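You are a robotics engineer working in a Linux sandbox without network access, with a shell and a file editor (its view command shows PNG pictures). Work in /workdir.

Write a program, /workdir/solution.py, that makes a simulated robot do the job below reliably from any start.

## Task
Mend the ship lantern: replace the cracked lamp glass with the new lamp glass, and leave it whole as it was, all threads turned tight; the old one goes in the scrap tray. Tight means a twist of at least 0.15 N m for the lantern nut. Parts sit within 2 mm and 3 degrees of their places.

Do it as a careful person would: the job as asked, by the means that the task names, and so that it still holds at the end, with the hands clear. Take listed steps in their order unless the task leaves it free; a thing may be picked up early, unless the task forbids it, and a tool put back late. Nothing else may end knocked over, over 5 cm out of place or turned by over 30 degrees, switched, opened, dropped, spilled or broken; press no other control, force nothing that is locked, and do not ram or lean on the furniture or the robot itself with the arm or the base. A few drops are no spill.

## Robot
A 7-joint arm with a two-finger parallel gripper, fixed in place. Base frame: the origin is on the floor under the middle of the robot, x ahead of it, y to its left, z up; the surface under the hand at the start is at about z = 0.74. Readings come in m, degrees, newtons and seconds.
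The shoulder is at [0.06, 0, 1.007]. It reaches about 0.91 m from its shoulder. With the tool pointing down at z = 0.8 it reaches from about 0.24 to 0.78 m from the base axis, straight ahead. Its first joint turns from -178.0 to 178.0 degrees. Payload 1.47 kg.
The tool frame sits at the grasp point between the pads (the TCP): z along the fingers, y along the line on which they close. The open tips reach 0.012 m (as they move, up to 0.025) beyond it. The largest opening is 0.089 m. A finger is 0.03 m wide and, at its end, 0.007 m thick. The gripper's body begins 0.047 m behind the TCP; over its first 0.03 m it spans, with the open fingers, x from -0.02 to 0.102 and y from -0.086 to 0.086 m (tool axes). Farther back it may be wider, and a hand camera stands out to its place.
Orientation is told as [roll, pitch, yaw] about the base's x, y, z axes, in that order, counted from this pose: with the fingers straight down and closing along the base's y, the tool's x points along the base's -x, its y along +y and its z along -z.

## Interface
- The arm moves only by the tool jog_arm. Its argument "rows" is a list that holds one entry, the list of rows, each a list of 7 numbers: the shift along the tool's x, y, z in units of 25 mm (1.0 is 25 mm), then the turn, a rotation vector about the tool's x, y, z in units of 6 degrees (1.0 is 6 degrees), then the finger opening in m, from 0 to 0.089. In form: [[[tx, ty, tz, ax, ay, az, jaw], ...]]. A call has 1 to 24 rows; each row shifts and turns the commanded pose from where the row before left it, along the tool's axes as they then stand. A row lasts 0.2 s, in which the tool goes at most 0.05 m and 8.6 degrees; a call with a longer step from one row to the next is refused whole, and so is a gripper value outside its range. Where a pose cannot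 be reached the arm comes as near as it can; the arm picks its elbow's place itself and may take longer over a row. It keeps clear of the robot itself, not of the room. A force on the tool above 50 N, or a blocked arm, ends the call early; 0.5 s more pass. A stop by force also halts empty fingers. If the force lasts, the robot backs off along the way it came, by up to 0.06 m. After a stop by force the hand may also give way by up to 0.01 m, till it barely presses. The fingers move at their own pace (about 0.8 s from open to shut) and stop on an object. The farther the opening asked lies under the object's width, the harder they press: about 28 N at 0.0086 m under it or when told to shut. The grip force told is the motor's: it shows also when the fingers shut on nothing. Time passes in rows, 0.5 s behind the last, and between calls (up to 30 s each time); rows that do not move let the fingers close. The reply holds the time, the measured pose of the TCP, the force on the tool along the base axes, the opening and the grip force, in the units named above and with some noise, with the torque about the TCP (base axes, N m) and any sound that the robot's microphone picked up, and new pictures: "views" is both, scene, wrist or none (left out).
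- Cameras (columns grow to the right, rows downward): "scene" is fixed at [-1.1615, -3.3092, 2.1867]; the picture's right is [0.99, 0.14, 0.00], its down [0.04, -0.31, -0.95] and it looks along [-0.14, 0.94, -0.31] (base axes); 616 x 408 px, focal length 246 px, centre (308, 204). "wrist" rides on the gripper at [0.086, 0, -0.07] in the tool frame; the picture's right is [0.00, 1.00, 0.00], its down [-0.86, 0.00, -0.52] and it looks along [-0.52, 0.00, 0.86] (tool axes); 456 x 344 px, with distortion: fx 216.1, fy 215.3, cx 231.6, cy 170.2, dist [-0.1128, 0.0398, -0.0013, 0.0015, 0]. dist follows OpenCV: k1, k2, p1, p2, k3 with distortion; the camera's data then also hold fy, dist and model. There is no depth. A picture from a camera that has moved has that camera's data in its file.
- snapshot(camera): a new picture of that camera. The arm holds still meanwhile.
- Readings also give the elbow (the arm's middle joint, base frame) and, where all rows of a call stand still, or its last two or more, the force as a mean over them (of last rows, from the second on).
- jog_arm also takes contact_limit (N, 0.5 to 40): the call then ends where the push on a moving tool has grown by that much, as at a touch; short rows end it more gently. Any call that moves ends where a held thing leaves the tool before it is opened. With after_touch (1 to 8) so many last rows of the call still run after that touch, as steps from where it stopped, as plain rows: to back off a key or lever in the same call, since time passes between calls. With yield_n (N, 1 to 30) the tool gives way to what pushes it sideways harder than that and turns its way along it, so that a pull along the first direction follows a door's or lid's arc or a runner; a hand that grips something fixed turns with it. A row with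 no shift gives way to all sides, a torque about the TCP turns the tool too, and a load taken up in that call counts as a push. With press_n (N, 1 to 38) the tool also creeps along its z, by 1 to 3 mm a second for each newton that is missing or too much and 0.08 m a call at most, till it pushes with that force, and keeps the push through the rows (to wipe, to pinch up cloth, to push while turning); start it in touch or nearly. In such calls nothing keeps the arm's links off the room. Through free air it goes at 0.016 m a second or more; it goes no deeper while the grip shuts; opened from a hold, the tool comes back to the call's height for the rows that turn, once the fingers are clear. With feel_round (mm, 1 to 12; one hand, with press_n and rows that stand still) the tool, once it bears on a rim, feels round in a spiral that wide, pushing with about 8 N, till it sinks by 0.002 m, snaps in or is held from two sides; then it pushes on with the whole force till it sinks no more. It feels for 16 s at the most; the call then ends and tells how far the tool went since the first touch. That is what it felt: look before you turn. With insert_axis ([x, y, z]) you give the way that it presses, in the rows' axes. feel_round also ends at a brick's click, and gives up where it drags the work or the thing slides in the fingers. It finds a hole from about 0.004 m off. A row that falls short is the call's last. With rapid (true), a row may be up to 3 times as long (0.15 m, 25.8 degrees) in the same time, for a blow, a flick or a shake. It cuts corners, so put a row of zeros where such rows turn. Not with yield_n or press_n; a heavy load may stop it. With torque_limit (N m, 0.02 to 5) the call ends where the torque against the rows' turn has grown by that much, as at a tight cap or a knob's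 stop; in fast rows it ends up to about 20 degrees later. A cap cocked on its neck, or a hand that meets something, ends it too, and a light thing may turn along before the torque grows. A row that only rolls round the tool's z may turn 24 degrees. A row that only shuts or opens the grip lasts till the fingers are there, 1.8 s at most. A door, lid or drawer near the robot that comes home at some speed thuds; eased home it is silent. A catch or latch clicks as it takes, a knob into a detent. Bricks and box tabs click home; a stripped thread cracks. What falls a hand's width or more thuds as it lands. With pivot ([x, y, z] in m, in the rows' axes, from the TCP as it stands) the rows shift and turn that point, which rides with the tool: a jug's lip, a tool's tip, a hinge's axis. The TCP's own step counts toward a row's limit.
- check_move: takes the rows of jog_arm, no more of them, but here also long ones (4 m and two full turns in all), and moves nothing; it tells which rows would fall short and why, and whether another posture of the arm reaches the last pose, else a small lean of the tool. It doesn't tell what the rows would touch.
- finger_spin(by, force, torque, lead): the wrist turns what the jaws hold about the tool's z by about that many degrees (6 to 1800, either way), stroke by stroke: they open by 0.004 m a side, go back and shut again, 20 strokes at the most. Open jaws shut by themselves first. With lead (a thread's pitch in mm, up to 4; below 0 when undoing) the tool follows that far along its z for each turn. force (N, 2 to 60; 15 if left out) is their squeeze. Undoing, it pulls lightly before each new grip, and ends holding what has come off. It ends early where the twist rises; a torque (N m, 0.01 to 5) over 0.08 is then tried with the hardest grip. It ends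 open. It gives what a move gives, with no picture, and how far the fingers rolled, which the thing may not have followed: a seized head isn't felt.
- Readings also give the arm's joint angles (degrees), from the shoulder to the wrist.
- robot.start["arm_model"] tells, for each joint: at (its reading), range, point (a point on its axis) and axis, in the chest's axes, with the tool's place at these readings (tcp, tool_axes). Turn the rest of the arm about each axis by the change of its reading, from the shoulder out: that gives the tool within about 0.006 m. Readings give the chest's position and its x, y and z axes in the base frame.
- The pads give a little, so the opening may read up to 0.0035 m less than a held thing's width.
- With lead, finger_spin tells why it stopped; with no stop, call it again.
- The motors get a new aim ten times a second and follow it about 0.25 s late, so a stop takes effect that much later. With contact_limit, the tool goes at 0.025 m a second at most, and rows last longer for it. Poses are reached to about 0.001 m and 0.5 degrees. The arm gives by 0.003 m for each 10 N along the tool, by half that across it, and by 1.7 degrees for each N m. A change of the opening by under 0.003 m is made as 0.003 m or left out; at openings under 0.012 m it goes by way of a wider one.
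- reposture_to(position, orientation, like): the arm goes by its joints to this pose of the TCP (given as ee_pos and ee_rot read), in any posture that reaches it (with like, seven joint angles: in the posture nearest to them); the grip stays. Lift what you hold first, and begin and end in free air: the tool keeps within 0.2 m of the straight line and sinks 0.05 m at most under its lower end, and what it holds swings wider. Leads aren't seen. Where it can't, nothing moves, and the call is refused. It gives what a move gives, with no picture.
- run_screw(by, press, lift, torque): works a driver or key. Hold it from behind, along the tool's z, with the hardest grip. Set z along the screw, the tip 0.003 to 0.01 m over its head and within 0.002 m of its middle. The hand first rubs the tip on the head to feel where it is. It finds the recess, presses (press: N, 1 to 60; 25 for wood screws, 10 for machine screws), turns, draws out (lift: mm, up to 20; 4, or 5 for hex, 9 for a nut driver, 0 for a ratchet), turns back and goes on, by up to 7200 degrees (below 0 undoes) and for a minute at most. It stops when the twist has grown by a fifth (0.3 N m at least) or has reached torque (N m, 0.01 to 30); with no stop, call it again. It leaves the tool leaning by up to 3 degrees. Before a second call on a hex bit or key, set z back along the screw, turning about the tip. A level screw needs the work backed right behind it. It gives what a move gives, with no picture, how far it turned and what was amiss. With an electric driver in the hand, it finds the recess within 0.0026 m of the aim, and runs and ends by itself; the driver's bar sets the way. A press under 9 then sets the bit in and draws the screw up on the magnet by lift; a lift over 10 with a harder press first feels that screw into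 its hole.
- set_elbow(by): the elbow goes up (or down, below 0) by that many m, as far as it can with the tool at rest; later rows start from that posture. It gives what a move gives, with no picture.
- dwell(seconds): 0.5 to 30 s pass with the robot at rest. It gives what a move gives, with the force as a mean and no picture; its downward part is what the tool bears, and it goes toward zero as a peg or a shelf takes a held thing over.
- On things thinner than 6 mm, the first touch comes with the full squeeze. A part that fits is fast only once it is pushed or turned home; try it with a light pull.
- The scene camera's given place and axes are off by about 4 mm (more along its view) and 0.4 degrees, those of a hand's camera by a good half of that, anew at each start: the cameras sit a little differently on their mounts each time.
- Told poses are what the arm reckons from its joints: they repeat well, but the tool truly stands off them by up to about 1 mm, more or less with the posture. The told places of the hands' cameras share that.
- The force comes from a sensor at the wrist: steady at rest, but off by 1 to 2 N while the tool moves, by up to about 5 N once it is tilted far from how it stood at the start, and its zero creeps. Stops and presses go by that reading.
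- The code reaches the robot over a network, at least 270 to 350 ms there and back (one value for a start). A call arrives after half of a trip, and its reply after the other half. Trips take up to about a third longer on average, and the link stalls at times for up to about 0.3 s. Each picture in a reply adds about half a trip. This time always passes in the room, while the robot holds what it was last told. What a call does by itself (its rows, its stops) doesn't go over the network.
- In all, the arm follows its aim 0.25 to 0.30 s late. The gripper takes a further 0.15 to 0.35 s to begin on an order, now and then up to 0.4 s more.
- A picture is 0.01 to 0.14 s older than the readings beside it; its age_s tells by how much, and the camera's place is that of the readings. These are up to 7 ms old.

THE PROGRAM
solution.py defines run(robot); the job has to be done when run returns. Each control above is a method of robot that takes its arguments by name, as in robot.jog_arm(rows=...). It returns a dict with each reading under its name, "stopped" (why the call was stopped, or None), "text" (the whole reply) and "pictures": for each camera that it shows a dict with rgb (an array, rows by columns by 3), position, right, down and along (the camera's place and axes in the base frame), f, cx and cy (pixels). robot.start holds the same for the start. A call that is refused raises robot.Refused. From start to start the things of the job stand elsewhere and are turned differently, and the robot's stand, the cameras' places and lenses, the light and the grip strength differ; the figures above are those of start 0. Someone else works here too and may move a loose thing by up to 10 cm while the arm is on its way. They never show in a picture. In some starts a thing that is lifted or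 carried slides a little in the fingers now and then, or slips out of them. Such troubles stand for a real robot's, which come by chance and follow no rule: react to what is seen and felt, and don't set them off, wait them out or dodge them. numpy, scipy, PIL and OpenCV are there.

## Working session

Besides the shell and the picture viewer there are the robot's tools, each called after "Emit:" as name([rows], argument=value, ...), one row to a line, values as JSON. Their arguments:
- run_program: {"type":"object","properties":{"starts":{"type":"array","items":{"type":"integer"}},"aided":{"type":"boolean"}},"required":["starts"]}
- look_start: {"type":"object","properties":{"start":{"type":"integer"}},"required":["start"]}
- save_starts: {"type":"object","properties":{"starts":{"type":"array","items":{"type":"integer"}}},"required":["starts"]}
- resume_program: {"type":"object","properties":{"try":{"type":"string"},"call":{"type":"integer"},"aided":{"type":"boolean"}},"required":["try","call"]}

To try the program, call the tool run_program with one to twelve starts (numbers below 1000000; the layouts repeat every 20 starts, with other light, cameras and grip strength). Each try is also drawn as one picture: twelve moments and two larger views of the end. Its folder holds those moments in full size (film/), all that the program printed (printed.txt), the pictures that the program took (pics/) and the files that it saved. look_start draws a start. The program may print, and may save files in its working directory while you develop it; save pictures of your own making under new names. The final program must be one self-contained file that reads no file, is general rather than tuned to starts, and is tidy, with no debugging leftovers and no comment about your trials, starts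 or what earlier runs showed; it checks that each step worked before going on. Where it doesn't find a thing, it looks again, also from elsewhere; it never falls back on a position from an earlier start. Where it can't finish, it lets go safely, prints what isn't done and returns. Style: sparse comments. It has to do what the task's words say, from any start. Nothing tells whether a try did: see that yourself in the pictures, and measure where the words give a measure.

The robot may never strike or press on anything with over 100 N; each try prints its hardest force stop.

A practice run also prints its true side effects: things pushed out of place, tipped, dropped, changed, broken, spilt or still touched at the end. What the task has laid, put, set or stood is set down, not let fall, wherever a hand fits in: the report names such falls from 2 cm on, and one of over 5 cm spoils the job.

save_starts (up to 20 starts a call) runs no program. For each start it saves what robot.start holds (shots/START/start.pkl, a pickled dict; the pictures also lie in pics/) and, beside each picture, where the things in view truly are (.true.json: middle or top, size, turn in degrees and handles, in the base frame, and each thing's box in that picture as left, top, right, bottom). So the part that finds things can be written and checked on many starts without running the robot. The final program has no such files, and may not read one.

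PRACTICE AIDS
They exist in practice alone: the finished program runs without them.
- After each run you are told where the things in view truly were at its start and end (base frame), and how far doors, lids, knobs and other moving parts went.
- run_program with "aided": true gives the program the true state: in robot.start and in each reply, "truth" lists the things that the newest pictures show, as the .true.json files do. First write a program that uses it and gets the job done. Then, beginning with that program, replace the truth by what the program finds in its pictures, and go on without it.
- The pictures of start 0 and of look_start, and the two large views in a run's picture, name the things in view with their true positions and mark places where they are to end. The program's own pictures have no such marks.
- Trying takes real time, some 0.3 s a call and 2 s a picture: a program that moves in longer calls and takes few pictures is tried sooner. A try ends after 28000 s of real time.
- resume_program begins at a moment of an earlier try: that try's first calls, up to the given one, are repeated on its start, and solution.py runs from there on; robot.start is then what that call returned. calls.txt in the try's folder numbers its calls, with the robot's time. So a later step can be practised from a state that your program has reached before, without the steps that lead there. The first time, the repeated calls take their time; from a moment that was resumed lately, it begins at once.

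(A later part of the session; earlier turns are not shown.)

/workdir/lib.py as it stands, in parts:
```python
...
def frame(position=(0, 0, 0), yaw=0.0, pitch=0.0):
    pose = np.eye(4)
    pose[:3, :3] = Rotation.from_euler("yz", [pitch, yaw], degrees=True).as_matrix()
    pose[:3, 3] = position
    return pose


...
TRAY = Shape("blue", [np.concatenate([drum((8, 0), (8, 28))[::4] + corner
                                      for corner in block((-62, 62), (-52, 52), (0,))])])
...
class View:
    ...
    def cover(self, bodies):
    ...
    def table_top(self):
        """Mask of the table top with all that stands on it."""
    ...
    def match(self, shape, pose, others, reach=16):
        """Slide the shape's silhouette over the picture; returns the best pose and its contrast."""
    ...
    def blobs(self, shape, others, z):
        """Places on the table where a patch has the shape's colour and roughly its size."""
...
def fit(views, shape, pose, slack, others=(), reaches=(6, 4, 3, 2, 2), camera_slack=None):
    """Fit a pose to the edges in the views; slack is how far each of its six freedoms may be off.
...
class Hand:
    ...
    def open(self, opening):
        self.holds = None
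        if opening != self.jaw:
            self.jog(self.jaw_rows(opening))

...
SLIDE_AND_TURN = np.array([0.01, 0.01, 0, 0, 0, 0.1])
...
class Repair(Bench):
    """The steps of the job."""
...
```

```bash
cd /workdir && cat src_hand.py src_dev.py t_find.py mont.py
```

```text
FLIP = np.diag([-1.0, 1.0, -1.0, 1.0])
ARM_SPAN = 0.649
WRIST_ABOVE_TCP = 0.2467
WRIST_OFFSET = 0.076
ROLL_LIMIT = 161


class Trouble(Exception):
    """A step did not work."""


class Slipped(Trouble):
    """The fingers have lost what they held."""


def downward(position, yaw, lean=0.0):
    """A tool pose with the fingers down; a positive lean raises the camera's side."""
    return frame(position, yaw, lean) @ FLIP


def yaw_of(tool):
    return heading(tool[:3, 1]) - 90


class Hand:
    def __init__(self, robot):
        self.robot = robot
        self.reading = robot.start
        self.aim = self.pose
        self.jaw = min(self.opening, 0.089)
        self.holds = None
        self.shoulder = np.add(self.reading["chest position"], self.reading["arm_model"]["point"][1])

    @property
    def pose(self):
        pose = frame(self.reading["ee_pos"])
        pose[:3, :3] = Rotation.from_euler("xyz", self.reading["ee_rot"], degrees=True).as_matrix()
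        return pose @ FLIP

    @property
    def opening(self):
        return self.reading["grip_width"]

    def bearing(self, position):
        return heading(position - self.shoulder)

    def wrist_roll(self, tool):
        """The last joint's angle at this pose, with the elbow up."""
        return wrapped(180 + self.bearing(tool[:3, 3] - WRIST_ABOVE_TCP * tool[:3, 2]) - yaw_of(tool))

    def spare_reach(self, tool):
        wrist = tool[:3, 3] - WRIST_ABOVE_TCP * tool[:3, 2] - self.shoulder
        along = wrist @ tool[:3, 2]
        return ARM_SPAN - np.hypot(along, np.linalg.norm(wrist - along * tool[:3, 2]) - WRIST_OFFSET)

    def can_take(self, tool, spare=0.002):
        return self.spare_reach(tool) >= spare and abs(self.wrist_roll(tool)) <= ROLL_LIMIT

    def within_reach(self, tool):
        for _ in range(4):
            tool = shifted(tool, toward(self.bearing(tool[:3, 3])) * min(self.spare_reach(tool) - 0.001, 0))
        return tool

    def line(self, start, goal, step=0.01, turn=4.0):
        """Poses from start to goal; the wrist turns the way that its range allows."""
        first, last = yaw_of(start), yaw_of(goal)
        swing = wrapped(self.bearing(goal[:3, 3]) - self.bearing(start[:3, 3]))
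        about = swing + self.wrist_roll(start) - self.wrist_roll(goal)
        yaw = about + wrapped(last - first - about)
        leans = [Rotation.from_matrix((frame(yaw=-y) @ p @ FLIP)[:3, :3]).as_rotvec()
                 for y, p in ((first, start), (last, goal))]
        shift = goal[:3, 3] - start[:3, 3]
        angle = np.hypot(yaw, np.degrees(np.linalg.norm(leans[1] - leans[0])))
        count = int(np.ceil(max(np.linalg.norm(shift) / step, angle / turn, 1e-6)))
        return [frame(start[:3, 3] + shift * t, first + yaw * t)
                @ nudge(np.r_[0, 0, 0, leans[0] + (leans[1] - leans[0]) * t]) @ FLIP
                for t in np.linspace(0, 1, count + 1)]

    def jog(self, rows, **limits):
        """Run rows of (shift in m, turn in degrees, opening); returns whether the call stopped early."""
        scaled = [[*(np.array(row[:3]) / 0.025), *(np.array(row[3:6]) / 6), row[6]] for row in rows]
        self.reading = self.robot.jog_arm(rows=[np.array(scaled, float).tolist()], views="none", **limits)
        start = self.aim
        for row in rows:
            self.aim = self.aim @ nudge(np.r_[row[:3], np.radians(row[3:6])])
        stopped = bool(self.reading["stopped"])
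        if stopped and "contact_limit" in limits:
            way = self.aim[:3, 3] - start[:3, 3]
            share = (self.pose[:3, 3] - start[:3, 3]) @ way / (way @ way + 1e-12)
            self.aim[:3, 3] = start[:3, 3] + way * share
        miss = inverse(self.aim) @ self.pose
        if np.linalg.norm(miss[:3, 3]) > 0.003 or np.degrees(Rotation.from_matrix(miss[:3, :3]).magnitude()) > 1.5:
            self.aim = self.pose
        if self.holds and self.opening < self.holds - 0.005:
            self.holds = None
            raise Slipped("it slipped out of the fingers")
        if stopped and not limits:
            raise Trouble(self.reading["stopped"])
        return stopped

    def follow(self, poses, **limits):
        rows = []
        for before, after in zip([self.aim] + poses, poses):
            step = inverse(before) @ after
            rows.append([*step[:3, 3], *Rotation.from_matrix(step[:3, :3]).as_rotvec(degrees=True), self.jaw])
        return any(self.jog(rows[k:k + 24], **limits) for k in range(0, len(rows), 24))

    def move(self, goal, step=0.02, **limits):
        return self.follow(self.line(self.aim, goal, step, 8.0)[1:], **limits)

    def move_along(self, corners, step):
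        fine = [pose for a, b in zip([self.aim] + corners, corners) for pose in self.line(a, b, step / 4, 2.0)[1:]]
        poses = [self.aim]
        for pose, following in zip(fine, fine[1:]):
            change = inverse(poses[-1]) @ following
            if np.linalg.norm(change[:3, 3]) > step or Rotation.from_matrix(change[:3, :3]).magnitude() > 0.145:
                poses.append(pose)
        self.follow(poses[1:] + fine[-1:])

    def rise(self, by, step=0.01):
        self.move(self.within_reach(shifted(self.aim, UP * by)), step)

    def feel_down(self, goal, beyond, force=2.5, step=0.002):
        """Go down through the goal until something is touched; returns the height left above the goal."""
        end = shifted(goal, -UP * beyond)
        last = np.inf
        for _ in range(4):
            stopped = self.move(end, step, contact_limit=force)
            left = self.pose[2, 3] - goal[2, 3]
            if not stopped or left < 0.001 or last - left < 0.0007:
                break
            last = left
        return left

    def roll_rows(self, angle, sink=0.0, rate=24.0):
        count = max(1, int(np.ceil(abs(angle) / rate)))
        return [[0, 0, sink / count, 0, 0, angle / count, self.jaw]] * count

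    def jaw_rows(self, opening):
        self.jaw = opening
        return [[0, 0, 0, 0, 0, 0, opening]]

    def roll_to(self, angle):
        if abs(angle - self.wrist_roll(self.aim)) > 1:
            self.jog(self.roll_rows(angle - self.wrist_roll(self.aim)))

    def open(self, opening):
        self.holds = None
        if opening != self.jaw:
            self.jog(self.jaw_rows(opening))

    def grip(self, width, squeeze=0.011):
        self.jog(self.jaw_rows(width - squeeze))
        if abs(self.opening - width) > 0.004:
            raise Trouble("the fingers did not close on it")
        self.holds = width

    def rest(self):
        self.reading = self.robot.dwell(seconds=0.5)
        return np.array(self.reading.get("mean force", self.reading["force"]))



# ---------------- development wrapper ----------------
import pickle, sys, traceback
LOG = []
def _caller():
    names = []; f = sys._getframe(2)
    while f:
        n = f.f_code.co_name
        if n not in ('jog', 'follow', '<genexpr>', '<listcomp>', 'attempt', 'run', 'call', 'wrapped_method', 'look', '<module>', 'fit', 'move_along') and f.f_globals is globals(): names.append(n)
        f = f.f_back
    return '<'.join(names[:3])
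def _p(T): return '(%.4f %.4f %.4f y%.1f t%.1f)' % (*T[:3, 3], heading(T[:3, 0]), tilt(T))
class Spy:
    def __init__(s, robot):
        s.robot = robot; s.start = robot.start; s.Refused = robot.Refused; s.n = 0; s.last = robot.start; s.seen = {}
        LOG.append(dict(tag='start', pics={'wrist': robot.start['pictures']['wrist']}, w=robot.start['grip_width'], pos=robot.start['ee_pos'], rot=robot.start['ee_rot'], truth=robot.start.get('truth')))
        s.truth(robot.start)
    def truth(s, r):
        out = []
        for t in r.get('truth') or []:
            c = t.get('centre') or t.get('top'); key = (t['name'], tuple(c), t['yaw'] if 'nut' not in t['name'] else 0, t.get('tilt'))
            if key not in s.seen: s.seen[key] = 1; out.append('%s%s y%d t%s' % (t['name'].replace('lantern ', '').replace(' lamp glass', ''), c, t['yaw'], t.get('tilt')))
        if out: print('     TRUE', '; '.join(out))
    def __getattr__(s, name):
        def call(**k):
            r = getattr(s.robot, name)(**k); s.n += 1; who = _caller()
            if name == 'snapshot':
                LOG.append(dict(tag=who, n=s.n, pics=r['pictures'], w=s.last['grip_width'], truth=r.get('truth')))
                print('%d PIC %d %s' % (s.n, len(LOG) - 1, who)); s.truth(r)
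            else:
                s.last = r; j = r['joint angles']
                extra = [l for l in r['text'].split('\n') if l.split(':')[0] not in ('time','ee_pos','ee_rot','force','mean force','moment','grip_width','finger_force','joint angles','elbow','chest position','chest axes') and not l.startswith(('joints allow', 'stopped in row'))]
                st = r['stopped'] or ''
                if 'as much as was asked' in st: st = 'TOUCH'
                if 'torque grew' in st: st = 'TORQUE'
                print('%d %.0fs %s %s %s F%s Mz%.2f w%.4f/%.0f J3,4,7 %.0f %.0f %.0f %s %s' % (s.n, r['time'], who, r['ee_pos'], r['ee_rot'], r['force'], r['moment'][2], r['grip_width'], r['finger_force'], j[2], j[3], j[6], st, extra or ''))
            return r
        return call
_fit = fit
def fit(views, shape, pose, *a, **k):
    p, share = _fit(views, shape, pose, *a, **k)
    d = (p[:3, 3] - pose[:3, 3]) * 1000
    print('     fit %s n%d r%.0f %s d(%.1f %.1f %.1f) share %.2f' % (_caller(), len(views), shape.radius * 1000, _p(p), *d, share), np.round(np.r_[views[0].camera.error[:3] * 1000, np.degrees(views[0].camera.error[3:])], 2) if k.get('camera_slack') else '')
    if LOG: LOG[-1].setdefault('fits', []).append((shape.solids, p, views[0].camera.error.copy()))
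    return p, share
_run = run
def run(robot):
    try:
        _run(Spy(robot))
    except Exception:
        traceback.print_exc(file=sys.stdout)
    finally:
        pickle.dump(LOG, open('log.pkl', 'wb'))
        print('\n' * 1 + ' ' * 2600 + 'end')
import pickle,json,time
from lib import *
class R: pass
for s in range(20):
    r=R(); r.start=pickle.load(open(f'shots/{s}/start.pkl','rb'))
    b=Repair(r); v=b.overviews[0]; tr={t['name']:t for t in json.load(open(f'shots/{s}/pics/000_wrist.true.json'))['things']}
    out=[]; t0=time.time()
    for p,n in ((b.lantern,'ship lantern'),(b.tray,'scrap tray'),(b.new,'new lamp glass')):
        if b.spot(p,v):
            t=tr.get(n); c=t and (t.get('centre') or t['top'])
            out.append('%s %s y%.1f'%(n[-5:],np.round((p.pose[:2,3]-c[:2])*1000),wrapped(heading(p.pose[:3,0])-t['yaw'],180) if p is not b.new else 0) if t else n+' FALSE?')
        else: out.append(n[-5:]+(' miss' if n in tr else ' -'))
    print(s,out,'%.1fs'%(time.time()-t0),'mid %.0f'%b.hand.bearing(b.table_middle()),np.round(b.camera.table_colour,2))
import pickle,cv2,numpy as np,sys
L=pickle.load(open(f'runs/{sys.argv[1]}/log.pkl','rb'))
tags=sys.argv[2].split(','); nc=int(sys.argv[3]) if len(sys.argv)>3 else 4
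box=[int(x) for x in sys.argv[4].split(',')] if len(sys.argv)>4 else [70,20,390,330]
def f(t):
    i=int(t) if t.lstrip('-').isdigit() else [k for k,l in enumerate(L) if l['tag']==t][0]
    s=1500/nc/(box[2]-box[0])
    im=cv2.resize(L[i]['pics']['wrist']['rgb'][box[1]:box[3],box[0]:box[2],::-1],None,fx=s,fy=s,interpolation=cv2.INTER_CUBIC); cv2.putText(im,'%d %s'%(i,L[i]['tag']),(5,22),0,0.7,(0,255,255),2); return im
ims=[f(t) for t in tags]
while len(ims)%nc: ims.append(ims[0]*0)
cv2.imwrite('my/a.png',np.vstack([np.hstack(ims[i:i+nc]) for i in range(0,len(ims),nc)]))
```

```bash
cd /workdir && cat src_task.py
```

```text
SLIDE = np.array([0.01, 0.01, 0, 0, 0, 0])
SLIDE_AND_TURN = np.array([0.01, 0.01, 0, 0, 0, 0.1])
STROKE = 320.0
TIGHT = 0.22


class Part:
    """A thing of the job. width and opening are for the fingers; depth is the TCP's height on it."""

    def __init__(self, name, shape, width=0.0, opening=0.0, depth=0.0, seat=None):
        self.name, self.shape = name, shape
        self.width, self.opening, self.depth = width, opening, depth
        self.seat = seat
        self.mounted = seat is not None
        self.pose = None


class Bench:
    """Knows where things are, looks for them and moves the hand between them."""

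    def __init__(self, robot):
        self.robot = robot
        self.hand = Hand(robot)
        picture = robot.start["pictures"]["wrist"]
        self.camera = Camera(picture, self.hand.pose)
        self.overviews = [View(self.camera, picture, self.hand.opening)]
        self.table = 0.74
        self.lantern = Part("lantern", LANTERN)
        self.tray = Part("scrap tray", TRAY)
        self.old = Part("cracked glass", GLASS, 0.0555, 0.076, 0.071, GLASS_SEAT)
        self.new = Part("new glass", GLASS, 0.0555, 0.076, 0.071, GLASS_SEAT)
        self.new.mounted = False
        self.hood = Part("hood", HOOD, 0.0316, 0.052, 0.054, HOOD_SEAT)
        self.nuts = [Part("nut", NUT, 0.024, 0.038, 0.029, seat) for seat in NUT_SEATS]
        self.parts = [self.lantern, self.tray, self.old, self.new, self.hood, *self.nuts]
        self.held = self.in_hand = None

    def where(self, part):
        if part is self.held:
            return self.hand.pose @ self.in_hand
        if part.mounted:
            return None if self.lantern.pose is None else self.lantern.pose @ part.seat
        return part.pose

    def bodies(self, *without):
        return [(p.shape, self.where(p)) for p in self.parts if p not in without and self.where(p) is not None]

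    def look(self):
        return View(self.camera, self.robot.snapshot(camera="wrist")["pictures"]["wrist"], self.hand.opening)

    def model(self, part, rough=False):
        """The shape to fit for a part, and the bodies that may hide it."""
        if part is not self.lantern:
            return part.shape, self.bodies(part)
        riders = [p for p in self.parts if p.mounted and (rough or p.shape is NUT)]
        return LANTERN.joined([(p.shape, p.seat) for p in riders]), self.bodies(part, *riders)

    def measure(self, part, views, most=0.012):
        """Refine the pose of a part that should be where it was; returns whether it is."""
        shape, others = self.model(part)
        before = self.where(part)
        pose, share = fit(views, shape, before, SLIDE if shape in (NUT, GLASS) else SLIDE_AND_TURN, others)
        if share < 0.55 or apart(pose, before) > most:
            return False
        part.pose = pose
        return True

    def spot(self, part, view):
        """Search one picture for a part; returns whether it was found."""
        shape, others = self.model(part, rough=True)
        last_yaw = 0.0 if part.pose is None else heading(part.pose[:3, 0])
        yaws = [last_yaw] if shape in (NUT, GLASS) else last_yaw + np.arange(-90, 90, 10)
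        found = []
        for spot in view.blobs(shape, others, self.table):
            spot = view.match(shape, frame(spot, last_yaw), others, 30)[0][:3, 3]
            pose, score = max((view.match(shape, frame(spot, yaw), others) for yaw in yaws), key=lambda m: m[1])
            if score > 0.4:
                pose, share = fit([view], shape, pose, SLIDE if len(yaws) == 1 else SLIDE_AND_TURN, others)
                if share > 0.55:
                    found.append((score + share - (0 if part.pose is None else 3 * apart(pose, part.pose)), pose))
        if found:
            part.pose = max(found, key=lambda item: item[0])[1]
        return bool(found)

    def overview(self, bearing, distance=0.56):
        position = self.hand.shoulder * (1, 1, 0) + toward(bearing) * distance + UP * (self.table + 0.33)
        self.hand.open(0.089)
        self.travel(downward(position, bearing + 180, 27))
        self.overviews.append(self.look())
        return self.overviews[-1]

    def find(self, *parts):
        """Look down on the table from one place after another until all these parts are found."""
        missing = list(parts)
        known = [p.pose[:3, 3] for p in (*parts, self.lantern) if p.pose is not None]
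        middle = self.hand.bearing(known[0] if known else self.table_middle())
        for turn, distance in ((0, 0.56), (-22, 0.56), (22, 0.56), (0, 0.36), (-35, 0.42), (35, 0.42), (0, 0.66)):
            view = self.overview(middle + turn, distance)
            missing = [part for part in missing if not self.spot(part, view)]
            if not missing:
                return
        raise Trouble(f"the {missing[0].name} is not to be seen")

    def table_middle(self):
        view = self.overviews[0]
        spots = view.blobs(self.model(self.lantern, rough=True)[0], [], self.table)
        if spots:
            return spots[0]
        return view.at_height(np.argwhere(view.table_top())[:, ::-1].mean(axis=0), self.table)

    def obstacles(self, *without):
        """Rows of (x, y, radius, top) for upright cylinders around the things."""
        rows = []
        for shape, pose in self.bodies(self.held, *without):
            for solid in shape.solids:
                corners = place(pose, solid)
                centre, radius = cv2.minEnclosingCircle(np.float32(corners[:, :2] * 1000))
                rows.append([centre[0] / 1000, centre[1] / 1000, radius / 1000, corners[:, 2].max()])
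        return np.array(rows).reshape(-1, 4)

    def shortfall(self, tool, obstacles, opening, margin, above_table):
        """How much higher the hand and its load have to be to clear the table and the obstacles."""
        solids = fingers(opening) + GRIPPER_BODY
        if self.held:
            solids += [place(self.in_hand, solid) for solid in self.held.shape.solids]
        need = -np.inf
        for solid in solids:
            corners = place(tool, solid)
            bottom = corners[:, 2].min()
            need = max(need, self.table + above_table - bottom)
            footprint = cv2.convexHull(np.float32(corners[:, :2] * 1000))
            for x, y, radius, top in obstacles[obstacles[:, 3] + margin - bottom > need]:
                if cv2.pointPolygonTest(footprint, (x * 1000, y * 1000), True) > -1000 * (radius + margin):
                    need = max(need, top + margin - bottom)
        return need

    def travel(self, *goals):
        """Go up, over and down to the last goal. A load stays as low as the things on the way allow."""
        hand = self.hand
        corners = [hand.aim, *goals]
        path = [pose for a, b in zip(corners, corners[1:]) for pose in hand.line(a, b, 0.01, 8.0)]
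        obstacles = self.obstacles()
        margin, above_table, step = (0.009, 0.016, 0.018) if self.held else (0.015, 0.16, 0.036)
        heights = np.array([p[2, 3] + self.shortfall(p, obstacles, hand.opening, margin, above_table) for p in path])
        heights[[0, -1]] = np.maximum(heights[[0, -1]], [path[0][2, 3], path[-1][2, 3]])
        index = np.arange(len(path))
        slope = 0.012 if self.held else 0.0
        heights = (heights - slope * np.maximum(np.abs(index - index[:, None]) - 1, 0)).max(axis=1)
        if not self.held:
            safe = max(p[2, 3] + self.shortfall(p, obstacles, hand.opening, margin, above_table) for p in path)
            heights = np.maximum(np.linspace(path[0][2, 3], path[-1][2, 3], len(path)), safe)
        raised = [shifted(pose, UP * (z - pose[2, 3])) for pose, z in zip(path, heights)]
        hand.move_along([hand.within_reach(pose) for pose in raised + path[-1:]], step)

    def free_spot(self, part):
        """A clear place on the table for a part, near the lantern and well within reach."""
        centre = self.lantern.pose[:3, 3]
        best = None
        for distance in np.arange(0.2, 0.36, 0.02):
            for angle in range(0, 360, 8):
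                spot = centre + toward(angle) * distance
                reach = np.linalg.norm((spot - self.hand.shoulder)[:2])
                room = min(np.linalg.norm((pose[:3, 3] - spot)[:2]) - shape.radius - shape.height / 2
                           for shape, pose in self.bodies(part))
                if not 0.36 < reach < 0.6 or room < part.shape.radius + 0.045:
                    continue
                ring = spot + np.array([toward(a) * r for a in range(0, 360, 30) for r in (0.02, 0.07)])
                on_table = np.max([sample(v.maps["table"] * v.clear, v.project(ring)) for v in self.overviews], axis=0)
                cost = np.linalg.norm((spot - self.where(part)[:3, 3])[:2]) + 0.6 * reach
                if on_table.min() > 0.5 and (best is None or cost < best[0]):
                    best = cost, spot
        if best is None:
            raise Trouble(f"there is no room for the {part.name}")
        return best[1]


class Repair(Bench):
    """The steps of the job."""

    def survey(self):
        self.find(self.lantern, self.tray, self.new)
        self.nuts.sort(key=lambda nut: np.linalg.norm(self.where(nut)[:3, 3] - self.hand.shoulder))

    def calibrate(self):
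        """Find the camera's error from views all round the near nut, and the table's height by touch."""
        hand, nut = self.hand, self.nuts[0]
        above = self.where(nut)[:3, 3] + UP * 0.075
        self.travel(downward(above, hand.bearing(above) + 180 + 135))
        views = []
        for roll in (-135, -45, 45, 135):
            hand.roll_to(roll)
            views.append(self.look())
            if len(views) == 1 and not self.measure(self.lantern, views, 0.015):
                raise Trouble("the lantern is not where it was")
        shape, others = self.model(self.lantern, rough=True)
        camera_slack = [0.003] * 3 + [0.005] * 3
        pose, share = fit(views, shape, self.lantern.pose, SLIDE_AND_TURN + (0, 0, 0.002, 0, 0, 0), others,
                          camera_slack=camera_slack)
        if share < 0.55:
            raise Trouble("the lantern could not be measured")
        self.lantern.pose = pose
        hand.open(0.0)
        touch = downward(self.where(nut)[:3, 3] + UP * (NUT.height + tip_length(0.0)), yaw_of(hand.aim))
        hand.move(shifted(touch, UP * 0.011))
        left = hand.feel_down(touch, 0.009)
        hand.rise(0.03)
        if abs(left) > 0.008:
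            raise Trouble("the nut was not felt")
        self.table = pose[2, 3] + left
        self.lantern.pose, _ = fit(views, shape, shifted(pose, UP * left), SLIDE_AND_TURN, others,
                                   camera_slack=camera_slack)
        for part in (self.tray, self.new):
            part.pose[2, 3] = self.table

    def rod_line(self):
        return heading(self.lantern.pose[:3, 0])

    def easiest(self, tools, spare=0.002):
        """Of these tool poses, the reachable one that asks least of the wrist."""
        tools = [tool for tool in tools if self.hand.can_take(tool, spare)]
        if not tools:
            raise Trouble("it is out of reach")
        return min(tools, key=lambda tool: 10 * tilt(tool @ FLIP) + abs(self.hand.wrist_roll(tool)))

    def sight_lantern(self, both_sides=False):
        """Measure the lantern with an empty hand from close above, searching for it if it was moved."""
        hand = self.hand
        for _ in range(3):
            above = self.lantern.pose[:3, 3] + UP * 0.175
            hand.open(0.089)
            self.travel(self.easiest([hand.within_reach(downward(above, self.rod_line() + turn)) for turn in (90, -90)], 0))
            views = [self.look()]
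            if self.measure(self.lantern, views):
                if both_sides:
                    hand.roll_to(np.clip(wrapped(hand.wrist_roll(hand.aim) + 180), -150, 150))
                    self.measure(self.lantern, views + [self.look()])
                return
            self.find(self.lantern)
        raise Trouble("the lantern could not be measured")

    def on_nut(self, nut, turns_left, yaw):
        """The tool's pose for turning a nut that stands so many turns above its seat."""
        return downward(self.where(nut)[:3, 3] + UP * (0.0325 + 0.7 * PITCH * turns_left), yaw)

    def straddle(self, nut, turns_left, roll):
        hand = self.hand
        hand.open(nut.opening)
        tool = self.on_nut(nut, turns_left, hand.bearing(self.where(nut)[:3, 3]) + 180 - roll)
        if not hand.can_take(tool, 0.001):
            raise Trouble("the nut is out of reach")
        self.travel(shifted(tool, UP * 0.022))
        before = self.lantern.pose
        if not self.measure(self.lantern, [self.look()]):
            raise Trouble("the lantern is not where it was")
        if apart(before, self.lantern.pose) < 0.0012:
            self.lantern.pose = before
        tool = self.on_nut(nut, turns_left, yaw_of(tool))
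        hand.move(hand.within_reach(shifted(tool, UP * 0.016)))
        if hand.feel_down(tool, 0, 4, 0.004) > 0.002:
            raise Trouble("the fingers did not get round the nut")

    def stroke(self, nut, angle, squeeze, let_go=True):
        """Grip the nut and turn it, clockwise from above for a positive angle, then open and turn back."""
        hand = self.hand
        hand.jog(hand.jaw_rows(nut.width - squeeze) + hand.roll_rows(angle, PITCH * angle / 360))
        if abs(hand.opening - nut.width) > 0.003:
            raise Trouble("the nut is not between the fingers")
        if let_go:
            hand.jog(hand.jaw_rows(0.035) + hand.roll_rows(-angle, -0.3 * PITCH * angle / 360))

    def unscrew(self, nut):
        hand = self.hand
        self.sight_lantern()
        self.straddle(nut, 0, STROKE / 2)
        empty = hand.rest()
        for count in range(1, 15):
            nearly_off = count * STROKE / 360 * PITCH > THREAD
            self.stroke(nut, -STROKE, 0.011 if count == 1 or nearly_off else 0.006, let_go=not nearly_off)
            if nearly_off:
                hand.rise(0.003, 0.0015)
                if (empty - hand.rest())[2] < 2.0:
                    hand.holds = nut.width
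                    self.now_held(nut, shifted(self.where(nut), UP * (THREAD + 0.003)))
                    return
                hand.rise(-0.003 - PITCH * STROKE / 360)
                hand.jog(hand.jaw_rows(0.035) + hand.roll_rows(STROKE))
        raise Trouble("the nut does not come off")

    def now_held(self, part, pose):
        if part.shape is not HOOD:
            pose = frame(pose[:3, 3], yaw_of(self.hand.pose))
        self.held, self.in_hand = part, inverse(self.hand.pose) @ pose
        part.mounted = False

    def let_go(self, pose=None):
        part = self.held
        part.pose = self.where(part) if pose is None else pose
        self.held = None
        self.hand.open(part.opening)

    def check_grip(self, view):
        """Measure how the held part sits in the fingers."""
        part = self.held
        if part.shape is HOOD:
            slack = [0.0003, 0.005, 0.005, 0.1, 0.01, 0.05]
        else:
            slack = [0.005, 0.0004, 0.005, 0.005, 0.1, 0]
        pose, share = fit([view], part.shape, view.tool @ self.in_hand, slack, self.bodies(part), (10, 6, 4, 3, 2, 2))
        if share < 0.5:
            raise Trouble(f"the {part.name} does not sit well in the fingers")
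        self.in_hand = inverse(view.tool) @ pose

    def tool_for(self, pose):
        return pose @ inverse(self.in_hand)

    def pick_up(self, part, yaws=None, leans=(0, 10, 20, 30)):
        """Take a part that stands loose; it is looked at again just before the fingers go down."""
        hand = self.hand
        hand.open(part.opening)
        hover = 0.03 if part.shape is NUT else 0.04
        for _ in range(5):
            pose = self.where(part)
            middle = pose[:3, 3] + UP * part.depth
            if part.shape is HOOD:
                yaws = heading(pose[:3, 0]) + np.array([90, -90])
            choices = hand.bearing(middle) + np.arange(30, 331, 15) if yaws is None else yaws
            obstacles = self.obstacles(part, self.lantern if part.mounted else None)
            tools = [downward(middle, yaw, lean) for yaw in choices for lean in leans]
            tool = self.easiest([t for t in tools if hand.can_take(shifted(t, UP * 0.02))
                                 and (part.mounted or self.shortfall(t, obstacles, part.opening, 0.004, 0.001) <= 0)])
            self.travel(shifted(tool, UP * hover))
            view = self.look()
            if self.measure(self.lantern if part.mounted else part, [view]):
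                break
            if part.mounted:
                self.sight_lantern()
            elif not self.spot(part, view):
                self.find(part)
            hand.open(part.opening)
        else:
            raise Trouble(f"the {part.name} could not be measured")
        tool = shifted(tool, self.where(part)[:3, 3] - pose[:3, 3])
        hand.move(hand.within_reach(shifted(tool, UP * (hover - 0.008))))
        if hand.feel_down(tool, 0, 3, 0.005) > 0.002:
            raise Trouble(f"the fingers did not get round the {part.name}")
        hand.grip(part.width)
        self.now_held(part, self.where(part))

    def set_down(self, pose, via=()):
        """Carry the held part to a pose on the table or in the tray and leave it there."""
        hand = self.hand
        self.travel(*via, shifted(self.tool_for(pose), UP * 0.035))
        self.check_grip(self.look())
        tool = self.tool_for(pose)
        hand.move(hand.within_reach(shifted(tool, UP * 0.008)), 0.012)
        if abs(hand.feel_down(tool, 0.006)) > 0.005:
            raise Trouble(f"the {self.held.name} did not come to rest")
        self.let_go(pose)

    def park(self):
        part = self.held
        spot = self.free_spot(part)
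        yaw = heading(self.where(part)[:3, 0]) if part.shape is HOOD else self.hand.bearing(spot) + 180
        self.set_down(frame(spot, yaw))
        self.hand.rise(0.035)
        if not self.measure(part, [self.look()]):
            raise Trouble(f"the {part.name} is not where it was put")

    def remove_nut(self, nut):
        if nut.mounted:
            self.unscrew(nut)
            self.hand.rise(0.011, 0.004)
        else:
            self.pick_up(nut)
        self.park()

    def remove_hood(self):
        self.sight_lantern(both_sides=True)
        self.pick_up(self.hood, leans=(0,))
        self.hand.rise(0.022, 0.003)
        self.park()

    def gate(self, tool):
        """The same tool pose beside the lantern, on the robot's side of the gap between the rods."""
        centre = self.lantern.pose[:3, 3]
        side = self.lantern.pose[:3, 1] * np.sign(self.lantern.pose[:3, 1] @ (self.hand.shoulder - centre))
        return shifted(tool, side * 0.125)

    def tray_pose(self):
        centre = self.tray.pose[:3, 3]
        bearing = self.hand.bearing(centre)
        return frame(centre - toward(bearing) * 0.01 + UP * TRAY_FLOOR, bearing + 180)

    def scrap_old_glass(self):
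        hand, glass = self.hand, self.old
        self.find(self.tray)
        target = self.tray_pose()
        above = target[:3, 3] + UP * (glass.depth + 0.04)
        leans = [lean for lean in range(0, 41, 5) if hand.can_take(downward(above, heading(target[:3, 0]), lean), 0.01)]
        if not leans:
            raise Trouble("the tray is out of reach")
        seated = glass.mounted
        if seated:
            self.sight_lantern()
        self.pick_up(glass, self.rod_line() + np.array([0, 180]) if seated else None, leans[:1])
        hand.rise(0.012, 0.004)
        self.set_down(target, [self.gate(hand.aim)] if seated else [])
        hand.rise(0.05)

    def insert(self, seat, hover, entry, via=()):
        """Lower the held part onto its seat, which it must enter from a height of entry."""
        hand, part = self.hand, self.held
        turn = self.seat_turn(seat)
        self.travel(*via, shifted(self.tool_for(self.lantern.pose @ seat @ turn), UP * hover))
        self.check_lantern_and_grip()
        offsets = [np.zeros(3)] * 2 + [toward(a) * r for r in (0.0008, 0.0016) for a in range(0, 360, 60)]
        for count, offset in enumerate(offsets):
            tool = shifted(self.tool_for(self.lantern.pose @ seat @ turn), offset)
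            if not hand.can_take(shifted(tool, UP * entry), 0):
                raise Trouble("the lantern is out of reach")
            if hand.aim[2, 3] > tool[2, 3] + entry + 0.008:
                hand.move(hand.within_reach(shifted(tool, UP * (hand.aim[2, 3] - tool[2, 3]))))
            hand.move(shifted(tool, UP * (entry + 0.003)), 0.008)
            left = hand.feel_down(tool, 0.002, 3.0)
            if left > 0.002 and left < entry - 0.0008:
                left = hand.feel_down(tool, 0.001, 7.0)
            if left <= 0.002:
                self.let_go()
                part.mounted = True
                return
            if count % 2:
                hand.move(hand.within_reach(shifted(tool, UP * hover)), 0.008)
                self.check_lantern_and_grip()
            else:
                hand.rise(0.004)
        raise Trouble(f"the {part.name} does not go into its place")

    def seat_turn(self, seat):
        """How to turn the held part on its seat."""
        part = self.held
        if part.shape is HOOD:
            angles = [min((0, 180), key=lambda a: abs(wrapped(heading(self.where(part)[:3, 0]) - self.rod_line() - a)))]
        elif part.shape is GLASS:
            angles = (0, 180)
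        else:
            angles = np.array([-60, 60]) + (0 if seat[0, 3] > 0 else 180)
        tools = [self.tool_for(self.lantern.pose @ seat @ frame(yaw=a)) for a in angles]
        best = self.easiest(tools)
        return frame(yaw=next(a for a, tool in zip(angles, tools) if tool is best))

    def check_lantern_and_grip(self):
        view = self.look()
        self.check_grip(view)
        before = self.lantern.pose
        if not self.measure(self.lantern, [view]):
            raise Trouble("the lantern is not where it was")
        if apart(before, self.lantern.pose) < 0.0012:
            self.lantern.pose = before

    def fit_new_glass(self):
        self.sight_lantern(both_sides=True)
        self.pick_up(self.new)
        self.hand.rise(0.016)
        self.check_grip(self.look())
        seat = self.lantern.pose @ GLASS_SEAT @ self.seat_turn(GLASS_SEAT)
        self.insert(GLASS_SEAT, 0.025, 0.006, [self.gate(self.tool_for(seat))])
        self.hand.rise(0.05)

    def fit_hood(self):
        self.sight_lantern(both_sides=True)
        self.pick_up(self.hood)
        self.hand.rise(0.016)
        self.check_grip(self.look())
        self.insert(HOOD_SEAT, 0.036, 0.019)
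        self.hand.rise(0.035)

    def fit_nut(self, nut):
        hand = self.hand
        self.sight_lantern(both_sides=True)
        self.pick_up(nut)
        hand.rise(0.016)
        self.check_grip(self.look())
        self.insert(shifted(nut.seat, UP * THREAD), 0.028, 0.008)
        hand.move(self.on_nut(nut, 6, yaw_of(hand.aim)), 0.004)
        hand.roll_to(-STROKE / 2)
        for _ in range(6):
            self.stroke(nut, STROKE, 0.006)
        self.tighten(nut)
        hand.rise(0.03)

    def twist(self):
        """The twist that the hand bears, as a mean of some readings."""
        return np.mean([self.hand.reading["moment"][2]])

    def tighten(self, nut):
        hand = self.hand
        for _ in range(8):
            hand.move(self.on_nut(nut, 0, yaw_of(hand.aim)))
            hand.roll_to(-STROKE / 2)
            zero = self.twist()
            hand.jog(hand.jaw_rows(0.0))
            while hand.wrist_roll(hand.aim) < STROKE / 2 - 30:
                if not hand.jog(hand.roll_rows(min(200, STROKE / 2 - 20 - hand.wrist_roll(hand.aim)), 0, 9), torque_limit=0.1):
                    continue
                hand.aim = hand.pose
                for _ in range(6):
                    hand.jog(hand.roll_rows(4, 0, 2))
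                    twist = self.twist() - zero
                    if twist > TIGHT:
                        hand.open(nut.opening)
                        return
                    if twist < 0.06:
                        break
            hand.open(nut.opening)
        raise Trouble("the nut did not get tight")

    def attempt(self, step, *arguments):
        for tries_left in (3, 2, 1, 0):
            try:
                return step(*arguments)
            except Trouble as trouble:
                if not tries_left:
                    raise
                print(f"trying again: {trouble}")
                self.recover(trouble)

    def recover(self, trouble):
        part = self.held
        if part and isinstance(trouble, Slipped):
            self.let_go(frame(self.where(part)[:3, 3] * (1, 1, 0) + UP * self.table, heading(self.where(part)[:3, 0])))
            self.find(part)
        elif part:
            self.hand.rise(0.02)
            self.park()
        else:
            self.hand.open(min(self.hand.opening + 0.014, 0.089))
            self.hand.rise(0.04)

    def run(self):
        self.attempt(self.survey)
        self.attempt(self.calibrate)
        for nut in self.nuts:
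            self.attempt(self.remove_nut, nut)
        self.attempt(self.remove_hood)
        self.attempt(self.scrap_old_glass)
        self.attempt(self.fit_new_glass)
        self.attempt(self.fit_hood)
        for nut in self.nuts:
            self.attempt(self.fit_nut, nut)
        self.overview(self.hand.bearing(self.lantern.pose[:3, 3]))


def run(robot):
    try:
        Repair(robot).run()
    except Trouble as trouble:
        print(f"not done: {trouble}")
```

```bash
cd /workdir && cat > t_tray.py <<'E'
import pickle,json,time
from lib import *
class R: pass
ims=[]
for s in (0,7,11,13):
    r=R(); r.start=pickle.load(open(f'shots/{s}/start.pkl','rb'))
    b=Repair(r); v=b.overviews[0]; tr={t['name']:t for t in json.load(open(f'shots/{s}/pics/000_wrist.true.json'))['things']}
    t=tr['scrap tray']; print(t)
    sp=v.blobs(TRAY,[],0.74); print(sp)
    c=np.array(t.get('centre') or t['top']); P=frame([c[0],c[1],0.74],t['yaw'])
    print(v.match(TRAY,P,[])[1], fit([v],TRAY,P,SLIDE_AND_TURN)[1])
    im=np.clip(v.rgb,0,255).astype(np.uint8)[...,::-1].copy()
    m=v.cover([(TRAY,P)]); cs,_=cv2.findContours(np.uint8(m),cv2.RETR_LIST,cv2.CHAIN_APPROX_NONE); cv2.drawContours(im,cs,-1,(0,255,255),1)
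    ims.append(np.vstack([im,cv2.cvtColor(np.uint8(v.maps['blue']*200+55*v.table_top()),cv2.COLOR_GRAY2BGR)]))
    print(np.median(v.rgb[m],axis=0), b.camera.table_colour)
cv2.imwrite('my/a.png',np.hstack(ims))
E
python3 t_tray.py
```

```text
{'name': 'scrap tray', 'top': [0.238, -0.691, 0.744], 'size': [0.134, 0.114], 'yaw': -141.0}
[]
0.46031272 0.5181347150259067
[ 67.41298  79.67018 105.76619] (np.float32(-0.08694965), np.float32(-0.11996645))
{'name': 'scrap tray', 'centre': [0.309, -0.734, 0.754], 'size': [0.14, 0.12, 0.028], 'yaw': -154.0, 'tilt': 0, 'foot_top_z': [0.74, 0.768], 'box': [41, 137, 133, 215]}
[]
0.34955907 0.44505494505494503
[64.44608  73.278305 88.87165 ] (np.float32(-0.0685707), np.float32(-0.16170299))
{'name': 'scrap tray', 'centre': [0.289, -0.717, 0.754], 'size': [0.14, 0.12, 0.028], 'yaw': -142.0, 'tilt': 0, 'foot_top_z': [0.74, 0.768], 'box': [43, 99, 136, 186]}
[]
0.39318138 0.4656084656084656
[ 69.63843   80.57372  104.505005] (np.float32(-0.089309275), np.float32(-0.1011745))
{'name': 'scrap tray', 'centre': [0.315, -0.727, 0.754], 'size': [0.14, 0.12, 0.028], 'yaw': -135.0, 'tilt': 0, 'foot_top_z': [0.74, 0.768], 'box': [33, 142, 123, 221]}
[array([ 0.32028843, -0.78067823,  0.74      ])]
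0.43493232 0.4945652173913043
[ 67.17296   78.02949  103.835815] (np.float32(-0.09601667), np.float32(-0.0964499))
```

View /workdir/my/a.png

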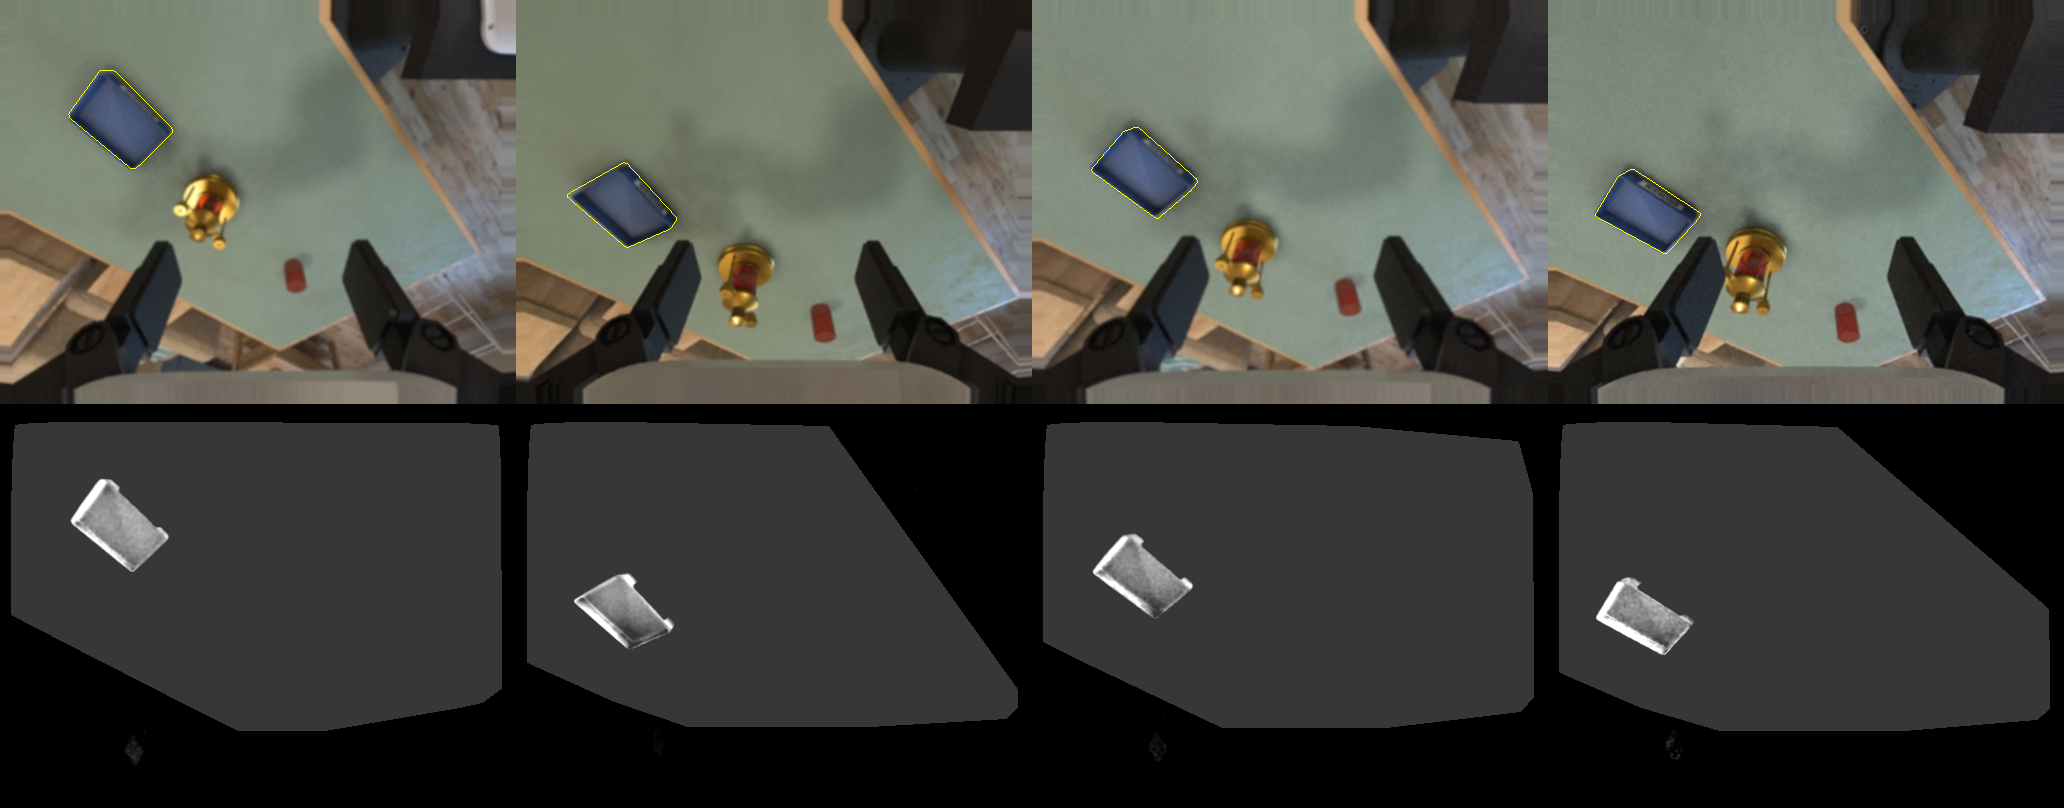

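```bash
cd /workdir && cat > t_tray2.py <<'E'
import pickle,json,time
from lib import *
class R: pass
for s in range(20):
    r=R(); r.start=pickle.load(open(f'shots/{s}/start.pkl','rb'))
    b=Repair(r); v=b.overviews[0]; tr={t['name']:t for t in json.load(open(f'shots/{s}/pics/000_wrist.true.json'))['things']}
    if 'scrap tray' not in tr: continue
    t=tr['scrap tray']
    c=np.array(t.get('centre') or t['top']); P=frame([c[0],c[1],0.74],t['yaw'])
    m=v.cover([(TRAY,P)])&v.clear
    red=np.log(v.rgb[...,0]/v.rgb[...,1])-b.camera.table_colour[0]; blue=np.log(v.rgb[...,2]/v.rgb[...,1])-b.camera.table_colour[1]
    ring=(cv2.dilate(np.uint8(m),np.ones((90,90)))>0)&~(cv2.dilate(np.uint8(m),np.ones((9,9)))>0)&v.clear&(v.maps['table']>.5)
    print(s,m.sum(),'tray blue',np.round(np.percentile(blue[m],[5,15,30,50,80]),2),'red',np.round(np.percentile(red[m],[5,50,95]),2),'B',np.round(np.percentile(v.rgb[...,2][m],[2,10,50])),'table blue',np.round(np.percentile(blue[ring],[50,95,99.5]),2))
E
python3 t_tray2.py; python3 mont.py 002_start0 h,a 2 0,0,456,344; ls runs
```

```text
0 5675 tray blue [0.06 0.32 0.4  0.42 0.45] red [-0.31 -0.09  0.01] B [ 60.  66. 106.] table blue [-0.02 -0.01  0.  ]
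002_start0
003_start0
004_start0
005_start0
006_start0
007_start0
008_start0
009_start0
010_start0Traceback (most recent call last):
  File "/workdir/t_tray2.py", line 13, in <module>
    print(s,m.sum(),'tray blue',np.round(np.percentile(blue[m],[5,15,30,50,80]),2),'red',np.round(np.percentile(red[m],[5,50,95]),2),'B',np.round(np.percentile(v.rgb[...,2][m],[2,10,50])),'table blue',np.round(np.percentile(blue[ring],[50,95,99.5]),2))
                                         ~~~~~~~~~~~~~^^^^^^^^^^^^^^^^^^^^^^^^^
    return _quantile_unchecked(
        a, q, axis, out, overwrite_input, method, keepdims, weights)
    return _ureduce(a,
                    func=_quantile_ureduce_func,
    ...<5 lines>...
                    overwrite_input=overwrite_input,
                    method=method)
    r = func(a, **kwargs)
    result = _quantile(arr,
                       quantiles=q,
    ...<2 lines>...
                       out=out,
                       weights=wgt)
    slices_having_nans = np.isnan(arr[-1, ...])
                                  ~~~^^^^^^^^^
IndexError: index -1 is out of bounds for axis 0 with size 0
```

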